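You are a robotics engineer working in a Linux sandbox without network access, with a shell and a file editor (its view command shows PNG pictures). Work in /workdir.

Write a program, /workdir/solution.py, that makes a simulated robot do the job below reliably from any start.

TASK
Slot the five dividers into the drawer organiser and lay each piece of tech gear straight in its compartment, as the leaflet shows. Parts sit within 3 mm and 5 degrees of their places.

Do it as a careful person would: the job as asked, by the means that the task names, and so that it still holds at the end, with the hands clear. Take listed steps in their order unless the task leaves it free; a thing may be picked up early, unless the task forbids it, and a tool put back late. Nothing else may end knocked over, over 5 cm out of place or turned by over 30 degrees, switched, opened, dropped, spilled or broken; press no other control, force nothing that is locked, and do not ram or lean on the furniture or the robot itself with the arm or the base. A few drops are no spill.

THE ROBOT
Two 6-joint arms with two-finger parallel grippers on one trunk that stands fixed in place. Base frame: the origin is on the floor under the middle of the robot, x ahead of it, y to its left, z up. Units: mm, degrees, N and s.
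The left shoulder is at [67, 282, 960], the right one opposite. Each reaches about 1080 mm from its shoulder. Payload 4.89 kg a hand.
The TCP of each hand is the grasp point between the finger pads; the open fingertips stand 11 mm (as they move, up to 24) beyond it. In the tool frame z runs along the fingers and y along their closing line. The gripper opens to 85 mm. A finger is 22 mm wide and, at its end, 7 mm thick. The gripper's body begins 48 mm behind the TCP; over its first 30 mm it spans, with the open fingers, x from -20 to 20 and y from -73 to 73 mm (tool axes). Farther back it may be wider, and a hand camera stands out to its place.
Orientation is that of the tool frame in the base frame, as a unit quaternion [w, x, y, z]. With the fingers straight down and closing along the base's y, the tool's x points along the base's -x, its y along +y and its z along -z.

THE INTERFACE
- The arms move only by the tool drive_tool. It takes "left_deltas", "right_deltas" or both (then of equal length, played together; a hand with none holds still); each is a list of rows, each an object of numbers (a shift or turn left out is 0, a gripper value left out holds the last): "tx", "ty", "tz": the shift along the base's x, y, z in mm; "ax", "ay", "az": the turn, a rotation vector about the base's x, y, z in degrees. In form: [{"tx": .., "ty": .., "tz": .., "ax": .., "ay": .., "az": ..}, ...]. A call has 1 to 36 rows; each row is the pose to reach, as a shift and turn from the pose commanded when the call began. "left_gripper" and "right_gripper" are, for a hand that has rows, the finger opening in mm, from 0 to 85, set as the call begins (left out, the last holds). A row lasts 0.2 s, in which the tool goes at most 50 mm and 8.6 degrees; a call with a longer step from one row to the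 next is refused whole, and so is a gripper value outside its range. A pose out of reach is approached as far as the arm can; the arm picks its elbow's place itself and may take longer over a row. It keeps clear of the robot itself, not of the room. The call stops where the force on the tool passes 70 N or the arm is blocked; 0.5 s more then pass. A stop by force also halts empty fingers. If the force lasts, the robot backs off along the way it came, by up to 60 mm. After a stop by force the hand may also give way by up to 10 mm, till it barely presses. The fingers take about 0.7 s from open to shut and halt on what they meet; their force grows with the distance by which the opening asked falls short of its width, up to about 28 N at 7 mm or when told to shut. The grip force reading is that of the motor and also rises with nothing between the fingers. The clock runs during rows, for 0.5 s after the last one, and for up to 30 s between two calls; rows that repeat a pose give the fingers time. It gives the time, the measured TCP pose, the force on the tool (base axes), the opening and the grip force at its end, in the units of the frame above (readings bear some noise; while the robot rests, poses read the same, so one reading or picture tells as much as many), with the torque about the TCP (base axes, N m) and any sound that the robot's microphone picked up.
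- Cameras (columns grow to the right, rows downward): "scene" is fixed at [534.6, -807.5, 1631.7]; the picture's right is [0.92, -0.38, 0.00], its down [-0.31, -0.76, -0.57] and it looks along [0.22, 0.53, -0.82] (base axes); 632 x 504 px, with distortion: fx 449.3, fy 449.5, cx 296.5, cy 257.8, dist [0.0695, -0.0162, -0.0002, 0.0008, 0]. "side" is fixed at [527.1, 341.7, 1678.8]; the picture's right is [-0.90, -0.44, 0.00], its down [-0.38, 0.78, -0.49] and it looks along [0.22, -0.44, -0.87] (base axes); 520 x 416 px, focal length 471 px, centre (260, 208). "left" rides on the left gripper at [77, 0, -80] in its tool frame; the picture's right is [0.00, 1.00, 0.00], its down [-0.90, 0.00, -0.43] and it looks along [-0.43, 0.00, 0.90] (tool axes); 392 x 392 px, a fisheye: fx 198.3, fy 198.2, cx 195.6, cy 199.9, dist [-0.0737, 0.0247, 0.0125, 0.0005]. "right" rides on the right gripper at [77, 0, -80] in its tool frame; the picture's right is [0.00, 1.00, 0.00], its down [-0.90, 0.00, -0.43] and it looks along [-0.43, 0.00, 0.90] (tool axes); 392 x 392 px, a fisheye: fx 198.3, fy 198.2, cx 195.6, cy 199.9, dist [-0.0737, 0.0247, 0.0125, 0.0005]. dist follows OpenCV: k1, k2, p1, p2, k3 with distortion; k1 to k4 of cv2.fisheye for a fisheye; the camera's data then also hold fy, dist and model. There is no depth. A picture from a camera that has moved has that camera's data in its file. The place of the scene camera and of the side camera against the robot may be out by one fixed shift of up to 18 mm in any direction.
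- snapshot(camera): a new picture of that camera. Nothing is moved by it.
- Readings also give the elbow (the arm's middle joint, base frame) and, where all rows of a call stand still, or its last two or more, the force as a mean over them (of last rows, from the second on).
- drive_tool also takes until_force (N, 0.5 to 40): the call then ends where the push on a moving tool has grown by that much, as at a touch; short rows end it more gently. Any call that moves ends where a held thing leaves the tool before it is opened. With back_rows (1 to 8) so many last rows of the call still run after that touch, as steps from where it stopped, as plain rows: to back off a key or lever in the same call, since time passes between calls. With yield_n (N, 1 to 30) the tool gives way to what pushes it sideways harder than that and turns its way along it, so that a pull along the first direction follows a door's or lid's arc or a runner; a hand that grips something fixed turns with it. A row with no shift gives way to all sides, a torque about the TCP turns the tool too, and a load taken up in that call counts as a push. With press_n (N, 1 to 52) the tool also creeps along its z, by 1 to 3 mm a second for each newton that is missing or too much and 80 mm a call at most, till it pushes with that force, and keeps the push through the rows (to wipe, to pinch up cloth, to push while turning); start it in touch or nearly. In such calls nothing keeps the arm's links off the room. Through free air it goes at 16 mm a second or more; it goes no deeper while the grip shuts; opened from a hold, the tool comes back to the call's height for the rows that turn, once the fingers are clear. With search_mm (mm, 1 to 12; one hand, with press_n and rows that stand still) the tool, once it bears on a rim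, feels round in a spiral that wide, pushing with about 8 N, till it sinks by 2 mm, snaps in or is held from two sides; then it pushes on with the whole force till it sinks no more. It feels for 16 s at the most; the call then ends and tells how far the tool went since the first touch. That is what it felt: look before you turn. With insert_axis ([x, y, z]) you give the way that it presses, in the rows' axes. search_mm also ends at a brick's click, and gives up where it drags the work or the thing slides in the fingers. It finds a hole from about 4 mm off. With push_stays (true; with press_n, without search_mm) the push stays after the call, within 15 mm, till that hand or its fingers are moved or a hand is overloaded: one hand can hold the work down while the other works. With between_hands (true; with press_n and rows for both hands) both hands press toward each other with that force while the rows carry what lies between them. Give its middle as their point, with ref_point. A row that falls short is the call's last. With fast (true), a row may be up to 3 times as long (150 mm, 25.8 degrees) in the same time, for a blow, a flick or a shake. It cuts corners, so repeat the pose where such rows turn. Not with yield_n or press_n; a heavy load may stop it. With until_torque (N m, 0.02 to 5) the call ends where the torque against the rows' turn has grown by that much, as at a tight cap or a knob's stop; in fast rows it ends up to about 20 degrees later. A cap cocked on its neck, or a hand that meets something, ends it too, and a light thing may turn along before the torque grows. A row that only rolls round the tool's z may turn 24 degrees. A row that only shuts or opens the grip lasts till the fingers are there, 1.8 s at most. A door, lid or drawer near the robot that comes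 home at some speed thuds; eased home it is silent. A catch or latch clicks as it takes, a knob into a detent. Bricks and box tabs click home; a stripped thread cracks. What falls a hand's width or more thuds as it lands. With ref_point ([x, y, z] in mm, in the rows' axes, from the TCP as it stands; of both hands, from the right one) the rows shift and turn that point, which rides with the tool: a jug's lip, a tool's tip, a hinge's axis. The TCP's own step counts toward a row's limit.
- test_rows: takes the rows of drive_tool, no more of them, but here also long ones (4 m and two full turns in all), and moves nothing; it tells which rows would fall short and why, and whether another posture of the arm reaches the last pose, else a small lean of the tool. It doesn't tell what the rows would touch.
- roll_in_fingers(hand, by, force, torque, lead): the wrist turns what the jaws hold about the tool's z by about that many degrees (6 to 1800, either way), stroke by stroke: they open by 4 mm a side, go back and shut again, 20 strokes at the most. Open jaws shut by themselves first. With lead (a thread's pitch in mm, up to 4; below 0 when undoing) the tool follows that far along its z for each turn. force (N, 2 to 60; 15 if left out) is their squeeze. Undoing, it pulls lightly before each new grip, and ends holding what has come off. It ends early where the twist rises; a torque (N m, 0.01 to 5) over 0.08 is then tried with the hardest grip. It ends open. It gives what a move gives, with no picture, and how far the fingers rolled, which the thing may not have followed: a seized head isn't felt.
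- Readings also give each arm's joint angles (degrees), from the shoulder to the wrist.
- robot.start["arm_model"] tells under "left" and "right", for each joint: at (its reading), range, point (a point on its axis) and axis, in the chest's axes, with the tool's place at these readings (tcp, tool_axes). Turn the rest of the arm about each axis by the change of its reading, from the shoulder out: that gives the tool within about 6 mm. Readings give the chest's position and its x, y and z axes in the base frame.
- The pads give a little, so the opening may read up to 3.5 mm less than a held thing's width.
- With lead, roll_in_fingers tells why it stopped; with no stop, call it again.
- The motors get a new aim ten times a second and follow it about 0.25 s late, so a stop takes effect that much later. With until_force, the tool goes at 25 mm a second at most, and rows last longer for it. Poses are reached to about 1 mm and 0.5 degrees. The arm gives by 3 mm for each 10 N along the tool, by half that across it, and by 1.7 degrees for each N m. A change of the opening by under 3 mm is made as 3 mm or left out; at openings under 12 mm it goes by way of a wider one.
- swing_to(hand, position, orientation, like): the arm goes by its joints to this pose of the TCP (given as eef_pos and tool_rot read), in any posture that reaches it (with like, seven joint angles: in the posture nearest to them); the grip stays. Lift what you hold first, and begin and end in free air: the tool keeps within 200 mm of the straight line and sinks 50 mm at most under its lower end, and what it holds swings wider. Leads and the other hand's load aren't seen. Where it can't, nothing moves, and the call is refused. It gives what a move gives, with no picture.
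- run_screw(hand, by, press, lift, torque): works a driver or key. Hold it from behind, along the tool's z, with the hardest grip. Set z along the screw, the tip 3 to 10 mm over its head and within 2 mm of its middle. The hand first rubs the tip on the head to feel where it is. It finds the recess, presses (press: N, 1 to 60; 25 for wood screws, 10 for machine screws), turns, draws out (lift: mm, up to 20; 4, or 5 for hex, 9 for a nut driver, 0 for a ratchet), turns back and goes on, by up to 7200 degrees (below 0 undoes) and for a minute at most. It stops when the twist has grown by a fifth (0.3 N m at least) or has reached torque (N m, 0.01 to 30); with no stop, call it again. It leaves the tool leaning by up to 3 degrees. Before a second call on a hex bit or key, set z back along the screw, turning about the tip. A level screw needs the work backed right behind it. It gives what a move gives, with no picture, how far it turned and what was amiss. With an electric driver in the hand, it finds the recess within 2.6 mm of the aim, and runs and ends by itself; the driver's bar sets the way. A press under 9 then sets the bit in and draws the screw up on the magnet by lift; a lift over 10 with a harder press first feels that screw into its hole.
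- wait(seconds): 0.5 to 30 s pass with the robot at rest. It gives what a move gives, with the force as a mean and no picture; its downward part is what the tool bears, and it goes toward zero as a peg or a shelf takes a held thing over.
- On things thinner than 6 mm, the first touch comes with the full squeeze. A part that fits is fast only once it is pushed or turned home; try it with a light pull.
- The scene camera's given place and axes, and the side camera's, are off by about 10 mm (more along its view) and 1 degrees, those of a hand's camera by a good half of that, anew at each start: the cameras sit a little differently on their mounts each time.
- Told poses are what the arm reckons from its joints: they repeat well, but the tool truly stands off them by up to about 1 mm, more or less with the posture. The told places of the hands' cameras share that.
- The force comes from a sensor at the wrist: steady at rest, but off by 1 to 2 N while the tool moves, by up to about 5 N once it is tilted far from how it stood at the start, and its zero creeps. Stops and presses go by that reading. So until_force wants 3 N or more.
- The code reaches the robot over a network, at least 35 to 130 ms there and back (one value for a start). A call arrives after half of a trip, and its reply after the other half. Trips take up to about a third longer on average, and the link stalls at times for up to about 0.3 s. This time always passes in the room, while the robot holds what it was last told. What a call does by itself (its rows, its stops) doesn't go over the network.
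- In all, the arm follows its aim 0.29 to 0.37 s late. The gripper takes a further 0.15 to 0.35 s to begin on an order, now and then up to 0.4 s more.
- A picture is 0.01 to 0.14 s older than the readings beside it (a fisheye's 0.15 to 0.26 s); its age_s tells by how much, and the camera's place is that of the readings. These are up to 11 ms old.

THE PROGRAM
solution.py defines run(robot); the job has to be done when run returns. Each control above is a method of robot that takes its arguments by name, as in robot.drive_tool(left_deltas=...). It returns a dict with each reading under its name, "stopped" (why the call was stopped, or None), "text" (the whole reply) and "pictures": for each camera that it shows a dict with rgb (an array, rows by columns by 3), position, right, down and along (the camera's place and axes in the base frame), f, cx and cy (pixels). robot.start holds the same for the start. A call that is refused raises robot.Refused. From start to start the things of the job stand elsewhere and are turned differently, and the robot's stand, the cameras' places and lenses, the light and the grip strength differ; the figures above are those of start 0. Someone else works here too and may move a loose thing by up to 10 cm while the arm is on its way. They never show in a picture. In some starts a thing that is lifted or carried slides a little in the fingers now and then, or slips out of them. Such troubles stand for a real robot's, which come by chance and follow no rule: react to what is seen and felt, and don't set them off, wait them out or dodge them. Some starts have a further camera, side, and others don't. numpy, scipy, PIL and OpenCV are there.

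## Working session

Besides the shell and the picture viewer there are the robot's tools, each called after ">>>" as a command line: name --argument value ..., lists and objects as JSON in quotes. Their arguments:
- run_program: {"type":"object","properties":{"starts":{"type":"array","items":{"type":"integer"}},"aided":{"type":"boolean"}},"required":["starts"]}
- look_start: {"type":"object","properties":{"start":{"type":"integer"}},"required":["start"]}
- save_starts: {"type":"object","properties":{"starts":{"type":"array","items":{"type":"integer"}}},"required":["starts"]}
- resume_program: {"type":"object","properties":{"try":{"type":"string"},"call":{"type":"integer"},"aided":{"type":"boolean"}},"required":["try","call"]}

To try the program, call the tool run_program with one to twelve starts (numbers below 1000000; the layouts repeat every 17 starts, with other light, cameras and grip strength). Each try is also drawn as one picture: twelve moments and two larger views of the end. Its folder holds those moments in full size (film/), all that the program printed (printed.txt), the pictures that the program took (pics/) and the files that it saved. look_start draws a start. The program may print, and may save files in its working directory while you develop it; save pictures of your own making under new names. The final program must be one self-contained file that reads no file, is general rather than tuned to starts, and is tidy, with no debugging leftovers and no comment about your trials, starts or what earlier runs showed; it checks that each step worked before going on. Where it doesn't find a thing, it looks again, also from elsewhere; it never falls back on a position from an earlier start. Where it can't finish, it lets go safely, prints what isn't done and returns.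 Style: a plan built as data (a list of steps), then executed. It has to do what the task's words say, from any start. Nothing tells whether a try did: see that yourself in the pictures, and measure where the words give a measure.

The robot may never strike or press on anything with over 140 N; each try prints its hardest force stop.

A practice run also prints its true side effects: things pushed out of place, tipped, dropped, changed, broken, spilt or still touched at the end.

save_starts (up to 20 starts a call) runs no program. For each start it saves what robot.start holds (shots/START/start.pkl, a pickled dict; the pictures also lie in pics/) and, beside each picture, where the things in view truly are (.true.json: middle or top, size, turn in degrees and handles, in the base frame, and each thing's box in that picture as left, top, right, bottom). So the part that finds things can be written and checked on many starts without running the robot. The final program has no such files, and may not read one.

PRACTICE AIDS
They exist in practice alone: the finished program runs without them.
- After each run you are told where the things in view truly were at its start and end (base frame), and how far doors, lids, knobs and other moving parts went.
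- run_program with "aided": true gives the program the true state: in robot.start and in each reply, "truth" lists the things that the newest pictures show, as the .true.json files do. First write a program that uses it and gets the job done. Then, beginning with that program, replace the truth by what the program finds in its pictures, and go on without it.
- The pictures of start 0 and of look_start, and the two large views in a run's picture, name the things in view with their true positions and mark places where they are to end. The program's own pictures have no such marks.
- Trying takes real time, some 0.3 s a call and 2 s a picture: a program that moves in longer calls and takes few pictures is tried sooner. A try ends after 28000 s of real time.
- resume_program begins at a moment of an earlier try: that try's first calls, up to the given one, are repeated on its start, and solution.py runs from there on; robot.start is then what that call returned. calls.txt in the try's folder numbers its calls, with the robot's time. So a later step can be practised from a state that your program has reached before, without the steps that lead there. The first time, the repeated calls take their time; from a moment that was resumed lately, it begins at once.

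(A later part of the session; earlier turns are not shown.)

```bash
cd /workdir && cat parts/a_geometry.py parts/b_vision.py
```

```text
"""Slots five dividers into a drawer organiser and lays twelve pieces of gear in it.

Every thing is found by fitting the edges of its known shape to pictures from the hand
cameras, which are first calibrated on the organiser's rim. Units: mm, degrees, N.
"""
import itertools
from contextlib import suppress
from dataclasses import dataclass, replace
from functools import cached_property, lru_cache

import cv2
import numpy as np
from scipy.optimize import least_squares
from scipy.spatial import ConvexHull
from scipy.spatial.transform import Rotation

TABLE = 740.0
UP = np.array([0.0, 0.0, 1.0])
CUBE_TURNS = Rotation.create_group("O").as_matrix().round()


class Trouble(Exception):
    """A step can't be finished."""


class Setback(Trouble):
    """An attempt has failed, but another may work."""


class Moved(Setback):
    """A thing seems to have left its place while the hand came."""


# ---------------------------------------------------------------- frames and shapes

def turn(x=0.0, y=0.0, z=0.0):
    """The rotation matrix of a rotation vector in degrees."""
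    return cv2.Rodrigues(np.radians(np.array([x, y, z], float)))[0]


def rotvec(matrix):
    return Rotation.from_matrix(matrix).as_rotvec(degrees=True)


def wrap(angle, period=360.0):
    return (angle + period / 2) % period - period / 2


def unit(vectors):
    return vectors / (np.linalg.norm(vectors, axis=-1, keepdims=True) + 1e-12)


class Frame:
    """A rigid pose. Calling it carries points from its own axes into the outer ones."""

    def __init__(self, p=(0, 0, 0), R=np.eye(3)):
        self.p = np.array(p, float)
        self.R = R

    def __call__(self, points):
        return np.asarray(points, float) @ self.R.T + self.p

    def __matmul__(self, inner):
        return Frame(self(inner.p), self.R @ inner.R)

    def inverse(self):
        return Frame(-self.p @ self.R, self.R.T)

    def shifted(self, shift):
        return Frame(self.p + shift, self.R)

    def at_height(self, z):
        return Frame([*self.p[:2], z], self.R)

    @property
    def yaw(self):
        return np.degrees(np.arctan2(self.R[1, 0], self.R[0, 0]))


def flat(x, y, yaw=0.0, z=0.0):
    return Frame([x, y, z], turn(z=yaw))


def nudge(six):
    return Frame(six[:3], turn(*six[3:]))


def about(point, motion):
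    """The motion with its turn made round the point."""
    return Frame(point) @ motion @ Frame(-point)


def halfway(first, second):
    """The pose between two flat ones."""
    between = first.inverse() @ second
    return first @ flat(*between.p[:2] / 2, between.yaw / 2)


def offset(pose, goal, period=360):
    """How far (mm) and by how much turned (degrees) a pose lies from a goal, seen from above."""
    between = goal.inverse() @ pose
    return np.hypot(*between.p[:2]), abs(wrap(between.yaw, period))


class Solid:
    """A convex body with points along its edges."""

    def __init__(self, corners, spacing=3.0):
        self.corners = np.array(corners, float)
        hull = ConvexHull(self.corners)
        self.planes = np.unique(hull.equations.round(6), axis=0)
        points, tangents, faces, lengths = [], [], [], []
        for face, (triangle, neighbours) in enumerate(zip(hull.simplices, hull.neighbors)):
            for k, other in enumerate(neighbours):
                pair = hull.equations[[face, other]]
                if other < face or pair[0, :3] @ pair[1, :3] > 0.99999:
                    continue
                a, b = self.corners[np.delete(triangle, k)]
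                length = np.linalg.norm(b - a)
                count = int(np.ceil(length / spacing))
                points += [a + (b - a) * (i + 0.5) / count for i in range(count)]
                tangents += [(b - a) / length] * count
                faces += [pair] * count
                lengths += [length / count] * count
        self.points, self.tangents = np.array(points), np.array(tangents)
        self.faces, self.lengths = np.array(faces), np.array(lengths)
        self.sharp = (self.faces[:, 0, :3] * self.faces[:, 1, :3]).sum(1) < 0.3

    def keep(self, chosen):
        """Forgets all but the chosen edge points."""
        for name in ("points", "tangents", "faces", "lengths", "sharp"):
            setattr(self, name, getattr(self, name)[chosen])

    def depth(self, points):
        """Roughly the distance from the surface, negative inside."""
        return (points @ self.planes[:, :3].T + self.planes[:, 3]).max(-1)

    def span(self, eye, points, margin=0.0):
        """Where the rays from the eye (0) through the points (1) enter and leave the body."""
        height = self.planes[:, :3] @ eye + self.planes[:, 3] - margin
        rate = (points - eye) @ self.planes[:, :3].T
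        cut = -height / np.where(np.abs(rate) < 1e-9, 1e-9, rate)
        return np.where(rate <= -1e-9, cut, 0).max(-1), np.where(rate > -1e-9, cut, 9).min(-1)

    def hides(self, eye, points, margin=0.0):
        enter, leave = self.span(eye, points, margin)
        return (enter < leave) & (enter < 1)


def box(xs, ys, zs, spacing=3.0):
    return Solid(list(itertools.product(xs, ys, zs)), spacing)


def block(length, width, height, spacing=3.0):
    """A box that stands on its frame's origin."""
    return box((-length / 2, length / 2), (-width / 2, width / 2), (0, height), spacing)


def rounded(xs, ys, zs, radius):
    """A box with rounded edges."""
    low, high = np.transpose([xs, ys, zs])
    ways = unit(np.array([w for w in itertools.product((0, 1, 2), repeat=3) if 2 in w], float))
    return Solid([np.where(side, high - radius + radius * way, low + radius - radius * way)
                  for side in itertools.product((0, 1), repeat=3) for way in ways])


def lathe(profile, y, z):
    """A round body along x; the profile lists (x, radius)."""
    angles = np.radians(np.arange(0, 360, 15))
    return Solid([(x, y + r * np.cos(a), z + r * np.sin(a)) for x, r in profile for a in angles])


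def clearance(points, obstacles):
    """The least gap, up to 15 mm, between the points and a list of (solid, frame)."""
    least = 15.0
    for solid, frame in obstacles:
        local = frame.inverse()(points)
        near = ((local > solid.corners.min(0) - least) & (local < solid.corners.max(0) + least)).all(1)
        if near.any():
            least = min(least, solid.depth(local[near]).min())
    return least


@dataclass(eq=False)
class Shape:
    """Solids that move as one. bright gives colour weights by which they outshine all that lies round them."""
    solids: list
    bright: tuple = None
    inner_edges: bool = False

    def edges(self, eye):
        """The edge points that show from the eye, their tangents, outward ways and lengths."""
        found = []
        for solid in self.solids:
            facing = solid.faces[:, :, :3] @ eye + solid.faces[:, :, 3] > 0
            keep = facing[:, 0] != facing[:, 1]
            if not self.bright:
                keep |= facing.all(1) & solid.sharp
            points = solid.points[keep]
            shows = np.ones(len(points), bool)
            for other in self.solids:
                if other is not solid:
                    enter, leave = other.span(eye, points, 0.2)
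                    shows &= (enter > leave) | (self.inner_edges & (enter > 1))
            outward = solid.faces[keep][:, :, :3].sum(1)
            found.append(np.c_[points, solid.tangents[keep], outward, solid.lengths[keep]][shows])
        found = np.vstack(found)
        return found[:, :3], found[:, 3:6], found[:, 6:9], found[:, 9]


# ---------------------------------------------------------------- the hand's own shape

DOWN = np.diag([-1.0, 1.0, -1.0])
CAMERA_IN_TOOL = Frame([77, 0, -80], np.array([[0, 1, 0], [-0.903, 0, -0.429], [-0.429, 0, 0.903]]).T)


def tool_axes(yaw, pitch=0.0, roll=0.0):
    """Fingers down, swung by pitch in the plane of the pads and by roll across it."""
    return turn(z=yaw) @ turn(x=roll) @ turn(y=-pitch) @ DOWN


def tip_length(opening):
    """How far the fingertips stand beyond the TCP."""
    return float(np.interp(opening, [0, 20, 40, 50, 60, 72, 85], [24.3, 24.1, 22.6, 21, 18.8, 15.5, 11]))


@lru_cache(maxsize=None)
def gripper_solids(opening):
    """Fingers, links, palm, wrist and the two housings at a whole-numbered opening."""
    inner, tip, knuckle = opening / 2, tip_length(opening), 63 + opening / 8.5
    finger = [(inner + y, tip - z) for y, z in ((0, 0), (7, 0), (11.7, 5), (13.1, 10), (13.2, 38), (0, 38))]
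    links = [(inner, tip - 38), (inner + 25, tip - 40), (knuckle, -62), (knuckle, -90), (min(inner, 15), -90)]
    solids = [Solid([(x, side * y, z) for x in (-half, half) for y, z in outline], spacing)
              for side in (-1, 1) for outline, half, spacing in ((finger, 11, 2.5), (links, 19, 8))]
    return solids + [box((-20, 20), (-27, 27), (-90, -48), 8), box((-58, 38), (-36, 36), (-290, -83), 15),
                     box((62, 101), (-16, 16), (-116, -82), 10)]


@lru_cache(maxsize=None)
def gripper_points(opening):
    return np.vstack([np.r_[solid.points, solid.corners] for solid in gripper_solids(opening)])


def hand_clearance(tool, opening, obstacles):
    return clearance(tool(gripper_points(round(opening))), obstacles)

# ---------------------------------------------------------------- pictures and edge fitting

def lookup(image, pixels, mode=cv2.INTER_LINEAR):
    """The image's values at an array of (column, row) places."""
    places = np.asarray(pixels, np.float32).reshape(-1, 2)
    count = len(places)
    places = np.r_[places, np.zeros((1024 - count % 1024, 2), np.float32)].reshape(-1, 1024, 2)
    values = cv2.remap(image, places, None, mode, borderMode=cv2.BORDER_REPLICATE)
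    return values.reshape(-1, *image.shape[2:])[:count].reshape(np.shape(pixels)[:-1] + image.shape[2:])


def ways(normals):
    """Which of 16 ways round the picture each normal points."""
    return (np.arctan2(normals[:, 1], normals[:, 0]) * 8 / np.pi).round().astype(int)


class View:
    """One picture from a hand's fisheye camera."""

    def __init__(self, picture, arm, tray):
        self.rgb = picture["rgb"].astype(np.float32)
        self.focal = np.array([picture["f"], picture["fy"]])
        self.centre = np.array([picture["cx"], picture["cy"]])
        self.bend = np.r_[np.array(picture["dist"])[::-1], 1]
        axes = np.array([picture["right"], picture["down"], picture["along"]]).T
        self.told = arm.bias @ Frame(picture["position"], Rotation.from_matrix(axes).as_matrix())
        self.camera, self.tool, self.opening, self.tray = self.told @ arm.mount, arm.pose, arm.opening, tray
        self.novelty = np.ones((8, *self.rgb.shape[:2]), np.float32)
        self.kept_maps = {}

    def project(self, points):
        """The pixels of points that are given in the camera's axes."""
        radius = np.hypot(points[..., 0], points[..., 1]) + 1e-9
        angle = np.arctan2(radius, points[..., 2])
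        scale = angle * np.polyval(self.bend, np.minimum(angle, 1.4) ** 2) / radius
        return self.centre + self.focal * points[..., :2] * scale[..., None]

    def pixels(self, points):
        return self.project(self.camera.inverse()(points))

    def inside(self, pixels):
        limit = np.array(self.rgb.shape[1::-1]) - 5
        return ((pixels > 4) & (pixels < limit)).all(-1) & (np.linalg.norm(pixels - self.centre, axis=-1) < 200)

    def shows(self, points, screens=()):
        """Which points lie in the picture, behind neither the gripper nor a (solid, frame) of screens."""
        shown = self.inside(self.pixels(points))
        fingers = [(solid, self.tool) for solid in gripper_solids(round(self.opening))[:5]]
        for margin, bodies in ((2.5, fingers), (1.5, screens)):
            for solid, frame in bodies:
                local = frame.inverse()
                shown &= ~solid.hides(local(self.camera.p), local(points), margin)
        return shown

    def edges(self, shape, in_camera, screens=()):
        """The shape's visible edge points, with their pixels, outward normals and lengths in pixels."""
        points, tangents, outward, lengths = shape.edges(in_camera.inverse().p)
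        pixels = self.project(in_camera(points))
        along = self.project(in_camera(points + tangents)) - pixels
        normals = unit(along)[:, ::-1] * [1, -1]
        sides = ((self.project(in_camera(points + outward)) - pixels) * normals).sum(1)
        normals *= np.where(sides < 0, -1, 1)[:, None]
        keep = self.shows((self.camera @ in_camera)(points), screens)
        return points[keep], pixels[keep], normals[keep], (lengths * np.linalg.norm(along, axis=1))[keep]

    def discount(self, known):
        """Makes the edges of a list of known (shape, frame) count for less."""
        for shape, frame in known:
            _, pixels, normals, lengths = self.edges(shape, self.camera.inverse() @ frame)
            halves = normals[:, ::-1] * [1, -1] * lengths[:, None] / 2
            lines = (np.stack([pixels - halves, pixels + halves], 1) * 4).round().astype(np.int32)
            for way, layer in enumerate(self.novelty):
                cv2.polylines(layer, list(lines[np.abs(wrap(ways(normals) - way, 8)) < 2]), False, 0.3, 3, shift=2)

    def edge_maps(self, shape, slack):
        """For 16 outward ways, how clear an edge of the shape lies within slack of each pixel (0 to 1)."""
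        slack = round(slack)
        if (shape.bright, slack) in self.kept_maps:
            return self.kept_maps[shape.bright, slack]
        smooth = cv2.GaussianBlur(self.rgb, (0, 0), 0.8)
        du, dv = (cv2.Sobel(smooth, cv2.CV_32F, *way, scale=1 / 8) for way in ((1, 0), (0, 1)))
        disc = cv2.getStructuringElement(cv2.MORPH_ELLIPSE, (2 * slack + 1,) * 2)
        inside = self.inside(np.stack(np.indices(du.shape[:2])[::-1], -1))
        maps = []
        for way, angle in enumerate(np.radians(np.arange(16) * 22.5)):
            c, s = np.float32([np.cos(angle), np.sin(angle)])
            sharpness = contrast(du * c + dv * s, shape) - np.linalg.norm(du * s - dv * c, axis=-1)
            clear = np.tanh(np.maximum(sharpness, 0) / (25 if shape.bright else 14)) * inside * self.novelty[way % 8]
            maps.append(cv2.GaussianBlur(cv2.dilate(clear, disc), (0, 0), 0.5 + 0.3 * slack))
        return self.kept_maps.setdefault((shape.bright, slack), np.array(maps))

    @cached_property
    def table_colour(self):
        spots = self.tray([(x, y, 0) for x in range(-100, 300, 12) for y in range(-500, 500, 12) if abs(y) > 200])
        remoteness = np.linalg.norm(spots - self.camera.p, axis=1) + 1000 * ~self.shows(spots)
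        return np.median(lookup(self.rgb, self.pixels(spots[np.argsort(remoteness)[:500]])), axis=0)

    def tints(self, pixels):
        """The pixels' colours against the table's: red less green, blue less green, and lightness."""
        red, green, blue = np.moveaxis((lookup(self.rgb, pixels) + 10) / (self.table_colour + 10), -1, 0)
        mean = (red + green + blue) / 3
        return np.stack([(red - green) / mean, (blue - green) / mean, np.log(mean) / 2], -1)


def contrast(change, shape):
    """How much of an edge of this shape an outward change of colour is."""
    return -change @ np.float32(shape.bright) if shape.bright else np.linalg.norm(change, axis=-1)


def search(shape, views, guess, reach, step, yaws, lifts=(0,), screens=()):
    """The pose on a grid round the guess at which most of the shape's edges show."""
    xs, ys = (np.arange(-(r // step), r // step + 1) * step for r in np.broadcast_to(reach, 2))
    shifts = np.array(list(itertools.product(xs, ys, lifts))) @ guess.R.T
    scores = np.zeros((len(yaws), len(shifts)))
    for view in views:
        to_camera = view.camera.inverse()
        maps = view.edge_maps(shape, 0.6 * step * view.focal[0] / np.linalg.norm(to_camera(guess.p)))
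        for score, yaw in zip(scores, yaws):
            in_camera = to_camera @ guess @ flat(0, 0, yaw)
            points, _, normals, lengths = view.edges(shape, in_camera, screens)
            thin = slice(None, None, 1 + len(points) // 100)
            pixels = view.project(in_camera(points[thin]) + (shifts @ to_camera.R.T)[:, None])
            column, row = np.clip(pixels.round().astype(int), 0, maps.shape[1] - 1).transpose(2, 0, 1)
            score += maps[ways(normals[thin]), row, column] @ lengths[thin] / (lengths[thin].sum() + 20)
    row, column = np.unravel_index(scores.argmax(), scores.shape)
    return (guess @ flat(0, 0, yaws[row])).shifted(shifts[column])


def match_edges(view, shape, in_camera, reach, screens):
    """For each visible edge point, the sharpest edge of the picture within reach (pixels) of it."""
    points, pixels, normals, lengths = view.edges(shape, in_camera, screens)
    offsets = np.arange(-reach - 0.75, reach + 0.76, 0.25)
    sideways = np.array([-1.2, 0, 1.2])[:, None, None, None] * (normals[:, ::-1] * [1, -1])[:, None]
    places = pixels[:, None] + offsets[:, None] * normals[:, None] + sideways
    colours = lookup(view.rgb, places, cv2.INTER_CUBIC).mean(0)
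    sharpness, offsets = contrast(colours[:, 4:] - colours[:, :-4], shape), offsets[2:-2]
    before, middle, after = sharpness[:, :-2], sharpness[:, 1:-1], sharpness[:, 2:]
    peaks = middle * (middle >= before) * (middle > after) * np.exp(-0.5 * (offsets[1:-1] / reach) ** 2)
    best = np.arange(len(points)), peaks.argmax(1)
    between = (before - after)[best] / np.minimum(2 * (before - 2 * middle + after)[best], -1e-6)
    found = pixels + (offsets[1:-1][best[1]] + 0.25 * np.clip(between, -0.5, 0.5))[:, None] * normals
    trust = np.clip((middle[best] - 5) / 25, 0, 1) * (peaks[best] > 0)
    column, row = pixels.round().astype(int).T
    return points, found, normals, lengths, trust, view.novelty[ways(normals) % 8, row, column]


def align(shape, views, in_cameras, spreads, reaches=(3, 2, 1.5, 1.5), screens=(), start=0):
    """Finds the numbers x for which the shape, at in_cameras(x), lies on the edges in the views.

    spreads tells how far each number may be from 0. Bright shapes swell with the exposure, which
    is allowed for in each view. Also gives the share of the visible outline that lies on an edge,
    and that outline's length in pixels.
    """
    x, swells = np.zeros(len(spreads)) + start, np.zeros(len(views))
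    for reach in reaches:
        matches = [match_edges(view, shape, pose, reach, screens) for view, pose in zip(views, in_cameras(x))]
        lengths, trust, novelty = (np.concatenate([match[k] for match in matches]) for k in (3, 4, 5))
        owners = np.repeat(np.eye(len(views)), [len(match[0]) for match in matches], axis=0) * bool(shape.bright)
        prior = np.diag(np.r_[1 / np.square(spreads, dtype=float), 1 + 0.2 * (lengths * trust) @ owners])

        def misses(numbers):
            return np.concatenate([((view.project(pose(points)) - found) * normals).sum(1)
                                   for view, pose, (points, found, normals, *_)
                                   in zip(views, in_cameras(numbers), matches)]) + owners @ swells

        left = miss = misses(x)
        slopes = np.column_stack([*((misses(x + change) - miss) * 100 for change in np.eye(len(x)) / 100), owners])
        for _ in range(6):
            weighted = slopes.T * lengths * trust * novelty / (1 + (left / (0.3 * reach)) ** 2) ** 2
            step = -np.linalg.solve(weighted @ slopes + prior, weighted @ miss + prior @ np.r_[x, swells])
            left = miss + slopes @ step
        x, swells = x + step[:len(x)], swells + step[len(x):]
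    on_edge = (np.abs(left) < 0.9) & (trust > 0.1)
    return x, lengths @ (on_edge * novelty) / (lengths.sum() + 1e-9), lengths.sum()


def settle(shape, views, guess, reaches=(3, 2, 1.5, 1.5), screens=(), spreads=(10, 10, 10)):
    """The flat pose near the guess that fits the views best, and the share of edges that it explains."""
    cameras = [view.camera.inverse() for view in views]
    x, share, length = align(shape, views, lambda x: [camera @ guess @ flat(*x) for camera in cameras],
                             spreads, reaches, screens)
    return guess @ flat(*x), share * (length > 40)


def calibrate(shape, views, guess):
    """Finds where one hand's camera truly sits and where the shape stands, from views of all sides."""
    def in_cameras(x):
        return [(view.told @ nudge(x[:6])).inverse() @ guess @ flat(*x[6:]) for view in views]

    def misses(x):
        return np.r_[np.ravel([pose(corners) for pose in in_cameras(x)]) - np.ravel(seen), 4 * x / spreads]

    spreads, corners = np.array([8, 8, 14, 1, 1, 1, 30, 30, 5]), shape.solids[0].corners
    seen = [(view.camera.inverse() @ search(shape, [view], guess, 42, 6, (-3, 0, 3), range(-27, 28, 9)))(corners)
            for view in views]
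    start = least_squares(misses, np.zeros(9), loss="soft_l1", f_scale=4).x
    x, share, _ = align(shape, views, in_cameras, spreads, (8, 6, 4, 3, 2, 1.5, 1.5), start=start)
    return nudge(x[:6]), guess @ flat(*x[6:]), share
```

```bash
cd /workdir && cat parts/c_things.py parts/d_arm.py parts/e_finding.py
```

```text
# ---------------------------------------------------------------- the things of the job
# The organiser's frame lies under its middle, with x away from the robot and y to the left.
# Every loose thing's frame lies under its middle too, with x along its length.

FLOOR, RIM = 4.0, 34.0
NOTCHES = (-64.4, 0, 64.4)
WHITE, WOOD = (0.9, 0.55, 0.25), (1.0, 0.3, -0.55)
TRAY = Shape([block(240, 364, RIM, 5)], WHITE)
TRAY_WALLS = [box(xs, ys, (0, RIM)) for side in (-1, 1)
              for xs, ys in (((116 * side, 120 * side), (-182, 182)), ((-120, 120), (178 * side, 182 * side)))]
GROUNDS = [box((-900, 900), (-900, 900), (-99, 0), 999), block(240, 364, FLOOR, 999)]


@dataclass(eq=False)
class Thing:
    """A part to be moved. place is where it belongs in the organiser, pose where it was last seen."""
    name: str
    size: tuple
    shape: Shape
    place: Frame
    tint: tuple             # its colour against the table's, see View.tints
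    mark: tuple = None      # a line that tells its ends apart: middle, half its run, step aside, colour weights
    period: int = 180       # the turn after which it lies as the leaflet shows again
    grip: tuple = None      # where the fingers take it: x, y, width there, height of the fingertips
    play: float = 12        # how far along it the fingers may be from there
    soft: bool = False
    crest: Shape = None     # a divider's top face
    slot: Frame = None      # where a divider stands in the rack, till it is touched
    pose: Frame = None
    last: np.ndarray = None  # where to look first for it while its pose isn't known
    face: np.ndarray = None  # the pattern on its top, as first seen
    failures: tuple = ()    # the tool's poses at which it couldn't be taken

    def __post_init__(self):
        self.grip = self.grip or (0, 0, self.size[1], 5)
        self.middle = self.size[2] / 2 * UP
        self.bulk = block(*self.size, spacing=5)
        self.body = [self.bulk] if self.crest else self.shape.solids
        self.skin = np.vstack([np.r_[solid.points, solid.corners] for solid in self.body])

    def lying(self, pose):
        """Its frame and size as if the face that the pose has lowest were its bottom."""
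        axes = max(CUBE_TURNS, key=lambda axes: 1e6 * (pose.R @ axes)[2, 2] + self.size @ np.abs(axes[:, 0]) + np.trace(axes) / 9)
        size = self.size @ np.abs(axes)
        return Frame(self.middle - axes[:, 2] * size[2] / 2, axes), size

    @property
    def upright(self):
        return self.pose.R[2, 2] > 0.99999


def top_strips(length, notches):
    """A divider's top face, between its notches."""
    ends = [-length / 2, *(x + side for x in notches for side in (-4.3, 4.3)), length / 2]
    return [box(xs, (-2, 2), (27.95, 28), 2.5) for xs in zip(ends[::2], ends[1::2])]


def board(length, notches, heights):
    """A divider's halves; the heights are of its plain edge, its notches' root, their throat and their mouth."""
    ends = [(-length / 2, 0), *((x, side) for x in notches for side in (-1, 1)), (length / 2, 0)]
    teeth = [[(x + side * gap, z) for x, side in pair for gap, z in zip((2.3, 2.3, 4.3), heights[1:])]
             for pair in zip(ends[::2], ends[1::2])]
    back = itertools.product((-length / 2, length / 2), heights[:2])
    return Shape([Solid([(x, y, z) for x, z in outline for y in (-2, 2)], 4) for outline in (back, *teeth)])


def dividers():
    """The five dividers, in the order of the leaflet and of the rack."""
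    long = board(354, NOTCHES, (0, 14, 24, 28)), Shape(top_strips(354, NOTCHES), WOOD)
    short = board(230, (-32, 32), (28, 14, 4, 0)), Shape(top_strips(230, ()), WOOD)
    slots = (flat(0, 24 * k) for k in range(5))
    return [Thing(f"{kind} divider {number}", (length, 4, 28), shape, place, (0.24, -0.33, 0.04),
                  grip=(0, 0, 4, 8), play=72, crest=crest, slot=next(slots))
            for kind, length, (shape, crest), places in (
                ("long", 354, long, [flat(x, 0, -90, FLOOR) for x in (-32, 32)]),
                ("short", 230, short, [flat(0, y, 0, FLOOR) for y in NOTCHES[::-1]]))
            for number, place in enumerate(places, 1)]


def rack_shape(racked):
    """The tops of the rack's teeth and of the dividers in it, whose sides serve only to hide things."""
    ends = [-8, *(24 * k + side for k in range(5) for side in (-2.3, 2.3)), 106]
    teeth = [box(xs, ys, (6.45, 6.5), 2.5) for xs in ((-105, -85), (85, 105)) for ys in zip(ends[::2], ends[1::2])]
    tops = [Solid(divider.slot(strip.corners), 2.5) for divider in racked for strip in divider.crest.solids]
    sides = [Solid(divider.slot(block(divider.size[0], 3, 27).corners)) for divider in racked]
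    for side in sides:
        side.keep(slice(0))
    return Shape(teeth + tops + sides, WOOD, inner_edges=True)


RACK_PARTS = [box(xs, (-12, 110), (-4, top)) for xs, top in (((-105, -85), 8), ((-105, 105), 0), ((85, 105), 8))]
LEAFLET = Shape([Solid([(x + t, y, z) for x, z in ((0, 0), (148, 257)) for t in (0, 1) for y in (-210, 210)], 6)], WHITE)
LEAFLET_STAND = Solid([(x, y, z) for x, z in ((0, 0), (148, 257), (180, 0)) for y in (-210, 210)], 50)


def cell(row, column, yaw):
    """A compartment's middle; rows count from the far one, columns from the left."""
    return flat((75, 0, -75)[row], (122, 32, -32, -122)[column], yaw, FLOOR)


def pebble(length, width, height, radius):
    return rounded((-length / 2, length / 2), (-width / 2, width / 2), (0, height), radius)


def loft(stations):
    """A domed body along x; the stations list (x, half width, height)."""
    section = ((0.98, 0), (1, 0.27), (0.88, 0.6), (0.71, 0.85), (0.29, 1))
    return Solid([(x, side * half * y, height * z) for x, half, height in stations
                  for side in (-1, 1) for y, z in section])


def gear():
    """The twelve pieces, in the order of the leaflet's steps 4 and 5."""
    stations = [(-47.5, 2.5, 9.7), (-45, 10.2, 14.3), (-39, 18.3, 21.2), (-30, 24.4, 26), (-18, 28, 30.7), (-3, 25.5, 31.4),
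                (14, 24.5, 25), (32, 24.8, 21.4), (43, 21.4, 16.7), (47.5, 12.7, 10.6)]
    mouse = [loft(stations[:6]), loft(stations[5:]),
             Solid([(x, side * y, z) for x, y in ((-33, 22.2), (-19, 28.2), (7, 25)) for side in (-1, 1) for z in (12, 15.5)])]
    clamp = [block(59, 29.6, 14.4), box((-29.5, -21), (-14.8, 14.8), (14.4, 32.3)),
             box((21, 29.5), (-14.8, 14.8), (14.4, 32.3)), box((-19.5, 19.5), (-11.4, 11.4), (14.4, 14.9))]
    tripod = [rounded((-48.8, 16), (-12.5, 12.5), (0, 12.6), 3), rounded((-48.8, 16), (-5.9, 5.9), (9.6, 25.7), 3),
              rounded((13.8, 32.5), (-12.6, 12.6), (0, 26), 3.5), lathe([(32.5, 10.6), (40.7, 10.6)], 0, 13)]
    camera = [rounded((-30, 30), (-10.2, 15.5), (0, 42.5), 5.3), rounded((3, 26.2), (-15.4, -7), (15.2, 37.5), 2)]
    microphone = [lathe([(-46.6, 10.3), (-15.4, 10.3)], 0, 17.5), box((-40.5, -21.2), (-9.2, 9.2), (0, 2)),
                  lathe([(-16.4, 15.5), (-14.4, 17.5), (39.2, 17.5), (44.6, 15), (47.1, 9.4)], 0, 17.5)]
    charger = [pebble(30, 30, 35.5, 3.5), box((-6, 6), (-2.3, 2.3), (35.5, 35.6))]
    return [
        Thing("green carton", (88, 50, 34), Shape([block(88, 50, 34)]), cell(0, 0, -90), (-0.09, -0.18, 0.07),
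              grip=(0, 0, 50, 10), soft=True),
        Thing("white carton", (96, 30, 24), Shape([block(96, 30, 24)]), cell(1, 0, -90), (0.14, -0.13, 0.1),
              soft=True),
        Thing("mouse", (95, 56, 31), Shape(mouse), cell(2, 0, -90), (0.58, 0.06, 0.1),
              ((18, 0, 25), (14, 0, -3), (0, 11, -1), (-1, 0, 0)), 360, (15, 0, 52, 3), play=4),
        Thing("battery case", (58, 33, 20), Shape([pebble(58, 33, 20.3, 3)]), cell(0, 1, 0), (0.77, -0.4, 0),
              grip=(0, 0, 33, 4), play=8),
        Thing("charger", (30, 30, 36), Shape(charger, inner_edges=True), cell(1, 1, -90), (0.14, -0.12, 0.1),
              ((0, 0, 35.5), (6, 0, 0), (0, 5, 0), (-1, 0, 0)), grip=(0, 0, 30, 12), play=0),
        Thing("phone clamp", (60, 32, 33), Shape(clamp, inner_edges=True), cell(2, 1, 0), (-0.15, 0.3, -0.14),
              grip=(0, 0, 32, 3), play=8),
        Thing("card safe", (62, 32, 21), Shape([pebble(62, 32, 21, 6)]), cell(0, 2, 0), (0.28, -0.46, 0.03),
              grip=(0, 0, 32, 4), play=8),
        Thing("earbud case", (44, 32, 26), Shape([pebble(44, 32, 25.5, 8.5)]), cell(1, 2, -90), (-0.8, -0.16, -0.05),
              ((9, 0, 25.5), (0, 8, 0), (2.5, 0, 0), (0, -1, 0)), 360, play=3),
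        Thing("action camera", (60, 32, 42), Shape(camera), cell(2, 2, 0), (0.1, -0.1, 0.05),
              ((-15, 3, 42), (0, 3, 0), (9, 0, 0), (1, -1, 0)), 360, (-11, 3, 26, 18), play=1),
        Thing("power bank", (92, 50, 24), Shape([pebble(91, 50, 23.5, 5.5)]), cell(0, 3, -90), (0.46, 0.52, -0.09),
              ((30.5, 0, 24), (0, 10, 0), (5, 0, 0), (0, 1, 0)), 360, play=6),
        Thing("tripod", (98, 26, 26), Shape(tripod), cell(1, 3, -90), (1.2, -0.11, -0.1),
              ((22, 0, 25), (0, 4, 0), (14, 0, 0), (-1, 0, 0)), 360, (6, 0, 26, 2.5), play=6),
        Thing("microphone", (94, 35, 35), Shape(microphone), cell(2, 3, -90), (0.15, -0.07, -0.47),
              ((-36, 0, 27), (0, 5, 0), (7, 0, 0), (1, -1, 0)), 360, (4, 0, 35, 7), play=8),
    ]

# ---------------------------------------------------------------- moving an arm

def split(axes):
    """The yaw and the lean (a level rotation vector) of the tool's axes."""
    across = np.cross(-UP, axes[:, 2])
    lean = unit(across) * np.degrees(np.arctan2(np.linalg.norm(across), -axes[2, 2]))
    return Frame(R=turn(*-lean) @ axes @ DOWN).yaw, lean


class Arm:
    """One arm with its gripper and camera."""

    def __init__(self, robot, name):
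        self.robot, self.name = robot, name
        self.side = 1 if name == "left" else -1
        self.mount, self.bias, self.load = Frame(), Frame(), None
        self.read(robot.start)
        self.aim, self.asked = self.pose, self.opening
        model = robot.start["arm_model"][name]
        base, shoulder, _, elbow, wrist, bend, flange = np.array(model["point"])
        normal, hand = unit(np.array(model["axis"][1])), np.array(model["tool_axes"][2])
        links = np.diff([shoulder, elbow, wrist], axis=0)
        self.base = base + robot.start["chest position"]
        self.stretch = np.linalg.norm(np.cross(links, normal), axis=1).sum()
        self.sidestep = (bend - base) @ normal
        self.wrist_link = np.linalg.norm(np.cross(flange - bend, hand))
        self.hand_length = (model["tcp"] - bend) @ hand

    def read(self, reply):
        w, *xyz = reply[self.name + "_tool_rot"]
        self.pose = self.bias @ Frame(reply[self.name + "_eef_pos"], Rotation.from_quat([*xyz, w]).as_matrix())
        self.opening = reply[self.name + "_gripper_width"]
        self.reply = reply

    def correct(self, bias):
        """From now on, takes every pose that the arm tells as moved by the bias."""
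        self.bias, self.pose, self.aim, self.base = bias, bias @ self.pose, bias @ self.aim, bias(self.base)

    def outline(self):
        """Points all over the hand and what it holds, in the tool's axes."""
        hand = gripper_points(round(self.opening))
        return np.r_[hand, self.load] if self.load is not None else hand

    def posture(self, pose):
        """The heading of the arm, the length it has to spare, and the wrist's roll for a pose."""
        wrist = pose.p - self.hand_length * pose.R[:, 2] - self.base
        heading = np.arctan2(wrist[1], wrist[0]) - np.arcsin(self.sidestep / np.hypot(*wrist[:2]))
        normal = np.array([-np.sin(heading), np.cos(heading), 0])
        link = unit(np.cross(pose.R[:, 2], normal))
        spare = self.stretch - np.linalg.norm(wrist - self.wrist_link * link - self.sidestep * normal)
        return np.degrees(heading), spare, np.degrees(np.arccos(np.clip(-link @ pose.R[:, 0], -1, 1)))

    def reaches(self, *poses):
        return all(spare > 5 and roll < 166 for _, spare, roll in map(self.posture, poses))

    def within(self, pose):
        """The pose, drawn towards the arm's base as far as its reach demands."""
        back = unit((self.base - pose.p) * [1, 1, 0])
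        while self.posture(pose)[1] < 8:
            pose = pose.shifted(4 * back)
        return pose

    def viewpoint(self, spot, height, yaw):
        """The upright pose that has the camera at this height over the spot."""
        return self.within(Frame(spot + height * UP, tool_axes(yaw)) @ Frame(-CAMERA_IN_TOOL.p))

    def line(self, start, goal, speed=1.0):
        """The poses of the rows from start to goal; the wrist rolls the way that its range allows."""
        (yaw0, lean0), (yaw1, lean1) = split(start.R), split(goal.R)
        heading0, heading1 = self.posture(start)[0], self.posture(goal)[0]
        yaw0, yaw1 = heading0 + wrap(yaw0 - heading0), heading1 + wrap(yaw1 - heading1)
        swing = np.hypot(yaw1 - yaw0, np.linalg.norm(lean1 - lean0))
        count = int(np.ceil(max(np.linalg.norm(goal.p - start.p) / 40, swing / 6.5, 1e-3) / speed))
        return [Frame(start.p + f * (goal.p - start.p),
                      turn(*lean0 + f * (lean1 - lean0)) @ turn(z=yaw0 + f * (yaw1 - yaw0)) @ DOWN)
                for f in np.arange(1, count + 1) / count]

    def drive(self, poses, opening=None, **options):
        """Runs one call through the poses. Gives the reason if it stopped early."""
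        steps = [np.array([pose.p - self.aim.p, rotvec(pose.R @ self.aim.R.T)]) @ self.bias.R for pose in poses]
        rows = [dict(zip(("tx", "ty", "tz", "ax", "ay", "az"), step.ravel().tolist())) for step in steps]
        if opening is not None:
            options[self.name + "_gripper"] = self.asked = float(np.clip(opening, 0, 85))
        reply = self.robot.drive_tool(**{self.name + "_deltas": rows}, **options)
        self.read(reply)
        start, goal, stopped = self.aim, poses[-1], reply["stopped"]
        lost = self.load is not None and (self.opening < self.asked + 1.5 or "left the tool" in (stopped or ""))
        if stopped and "row's line" in stopped:
            way = unit(goal.p - start.p)
            self.aim = start.shifted(way * ((self.pose.p - start.p) @ way))
        elif stopped or not self.reaches(goal) and np.linalg.norm(self.pose.p - goal.p) > 3:
            self.aim = self.pose
        else:
            self.aim = goal
        if lost:
            self.load = None
            raise Setback("it slipped out of the fingers")
        return stopped

    def move(self, *goals, speed=1.0, opening=None, rest=2):
        """Goes through the goals in straight lines and comes to rest. Gives the reason of a stop."""
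        poses = []
        for goal in goals:
            poses += self.line(poses[-1] if poses else self.aim, goal, speed)
        for first in range(0, len(poses), 22):
            last = first + 22 >= len(poses)
            stopped = self.drive(poses[first:first + 22] + poses[-1:] * (rest * last), opening)
            opening = None
            if stopped:
                return stopped
        if rest:
            # Stops leave the commanded pose a little unsure; at rest, the measured one tells it best.
            self.aim = Frame(0.6 * self.aim.p + 0.4 * self.pose.p, turn(*0.4 * rotvec(self.pose.R @ self.aim.R.T)) @ self.aim.R)
        return None

    def go(self, *goals, **options):
        """A move through free air."""
        stopped = self.move(*goals, **options)
        if stopped:
            raise Setback(f"the {self.name} arm was stopped: {stopped}")

    def feel(self, goal, force):
        """Goes slowly towards the goal till the push has grown by force. Tells whether it stopped."""
        return bool(self.drive(self.line(self.aim, goal, 0.07)[:36], until_force=force))

    def set_fingers(self, opening):
        self.drive([self.aim] * 6, opening)

    def withdraw(self, opening, distance=50):
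        """Lets go and backs off along the fingers."""
        self.load = None
        self.set_fingers(opening)
        self.move(self.within(self.aim @ Frame([0, 0, -distance])), speed=0.3)

    def look(self, tray):
        return View(self.robot.snapshot(camera=self.name)["pictures"][self.name], self, tray)

# ---------------------------------------------------------------- finding the gear

def likeness(tints, tint):
    """How like one tint the tints are, from 0 to 1."""
    along = tints @ unit(np.array(tint))
    aside = np.linalg.norm(tints, axis=-1) ** 2 - along ** 2
    strength = np.tanh(1.3 * np.maximum(along, 0) / np.linalg.norm(tint))
    return strength * np.exp(-aside / (0.06 + 0.4 * np.abs(along)) ** 2)


class Map:
    """What the views show, from above, of a level rectangle round a centre."""
    STEP, YAWS = 3.0, range(0, 180, 10)

    def __init__(self, views, centre, reach, height):
        xs, ys = (np.arange(-r, r, self.STEP) for r in reach)
        self.grid = centre + np.stack(np.meshgrid(xs, ys, [0], indexing="ij"), -1)[:, :, 0]
        points = self.grid + height * UP
        shown = np.array([view.shows(points) for view in views], np.float32)
        self.weights = shown / np.maximum(shown.sum(0), 1)
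        self.tints = np.array([view.tints(view.pixels(points)) for view in views])
        colours = np.array([lookup(cv2.GaussianBlur(view.rgb, (0, 0), 0.8), view.pixels(points)) for view in views])
        dx, dy = np.gradient(colours, axis=(1, 2))
        slopes = [np.linalg.norm(dx * np.cos(a) + dy * np.sin(a), axis=-1) for a in np.radians(self.YAWS)]
        clear = np.tanh(np.maximum(slopes - np.roll(slopes, 9, 0), 0) / 10)
        self.edges = [cv2.dilate((way * self.weights).sum(0), np.ones((2, 2))) for way in clear]

    def blobs(self, thing):
        """The likeliest poses of the thing, by the colour and the four edges of its top."""
        def mean(layer, area):
            return cv2.filter2D(layer, -1, area / area.sum())

        offsets = np.moveaxis(np.mgrid[-22:23, -22:23], 0, -1) * self.STEP
        match, merits = (likeness(self.tints, thing.tint) * self.weights).sum(0), []
        for k, yaw in enumerate(self.YAWS):
            local = offsets @ turn(z=yaw)[:2, :2]
            beyond = np.concatenate([local, -local], -1) - np.tile(thing.size[:2], 2) / 2
            gap, side = beyond.max(-1), beyond.argmax(-1)
            edges = [mean(self.edges[(k + 9 * n) % 18], (np.abs(gap + 0.5) < 1.8) & (side == n)) for n in range(4)]
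            colour = mean(match, gap < -3) - mean(match, (gap > 8) & (gap < 17))
            merits.append((colour + np.min(edges, 0) + np.mean(edges, 0)) / 3)
        best, which = np.max(merits, 0), np.argmax(merits, 0)
        peaks = np.argwhere((best == cv2.dilate(best, np.ones((17, 17)))) & (best > max(0.25, 0.6 * best.max())))
        peaks = sorted(map(tuple, peaks), key=lambda peak: -best[peak])[:4]
        return [Frame(self.grid[peak], turn(z=self.YAWS[which[peak]])) for peak in peaks]


def mark_strength(thing, views, pose):
    """How clearly the thing's mark shows where this pose would have it, from -1 to 1."""
    middle, run, aside, weights = map(np.array, thing.mark)
    lines = middle + np.linspace(-1, 1, 9)[:, None] * run + np.array([0, -1, 1])[:, None, None] * aside
    levels = [lookup(view.rgb, view.pixels(pose(lines))).mean(1) @ weights
              for view in views if view.shows(pose(lines[0])).all()]
    return np.tanh(np.sum(np.reshape(levels, (-1, 3)) @ [1, -0.5, -0.5]) / max(len(levels), 1) / 25)


def colour_fill(thing, views, pose):
    """How far the thing's colour fills its outline, from 0 to 1."""
    points = pose(thing.middle + (thing.bulk.points[::3] - thing.middle) * np.array([0.3, 0.55, 0.8])[:, None, None])
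    return np.mean([likeness(view.tints(view.pixels(points)), thing.tint).mean() for view in views
                    if view.shows(points[0]).mean() > 0.5] or 0)


def clutter(thing, views, pose):
    """How far other colours than the table's lie round the thing's outline, from 0 to 1."""
    shares = []
    for view in views:
        _, pixels, normals, _ = view.edges(thing.shape, view.camera.inverse() @ pose)
        if len(pixels) > 30:
            middle = view.pixels(pose(thing.middle))
            outer = view.tints(middle + (pixels - middle) * 1.15 + 4 * normals)
            shares.append(np.tanh((outer[:, :2] ** 2).sum(1) / 0.05).mean())
    return np.mean(shares or 1)


def pinpoint(thing, views, guess, reach, yaws, screens=()):
    """The thing's pose near a guess, the right way round, and how well the views bear it out (0 to 1)."""
    def fit(start, near):
        start = search(thing.shape, views, start, near, 1.5, range(-4, 5, 2), screens=screens)
        return settle(thing.shape, views, start, screens=screens)

    pose, share = fit(search(thing.shape, views, guess, reach, 3, yaws, screens=screens), 3)
    if not thing.mark:
        return pose, share
    fits = [(pose, share), fit(pose @ flat(0, 0, thing.period / 2), 7.5)]
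    fits = [(pose, share * (0.6 + 0.4 * mark_strength(thing, views, pose))) for pose, share in fits]
    return max(fits, key=lambda fit: fit[1])


def candidates(things, views, centre, reach):
    """(merit, thing, pose) for whatever looks like one of the things within reach (x, y) of the centre."""
    low, high = (Map(views, centre, reach, height) for height in (19, 35))
    found = []
    for thing in things:
        outline = thing.shape.edges(300 * UP)[0]
        sway = 18 if thing.size[0] > 80 else 90
        yaws = [yaw + flip for yaw in range(-sway, sway + 1, 6) for flip in range(0, thing.period, 180)]
        for guess in (high if outline[:, 2].mean() > 27 else low).blobs(thing):
            pose, belief = pinpoint(thing, views, guess, 12, yaws)
            found.append((belief + 0.6 * (colour_fill(thing, views, pose) - clutter(thing, views, pose)), thing, pose))
    return [candidate for candidate in found if candidate[0] > 0.55]


def assign(found):
    """Gives each thing its best candidate that no other thing has a better claim to."""
    poses = {}
    for _, thing, pose in sorted(found, key=lambda candidate: -candidate[0]):
        taken = any(other.bulk.depth(there.inverse()(pose.p + 10 * UP)) < 8 for other, there in poses.items())
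        if thing not in poses and not taken:
            poses[thing] = pose
    return poses
```

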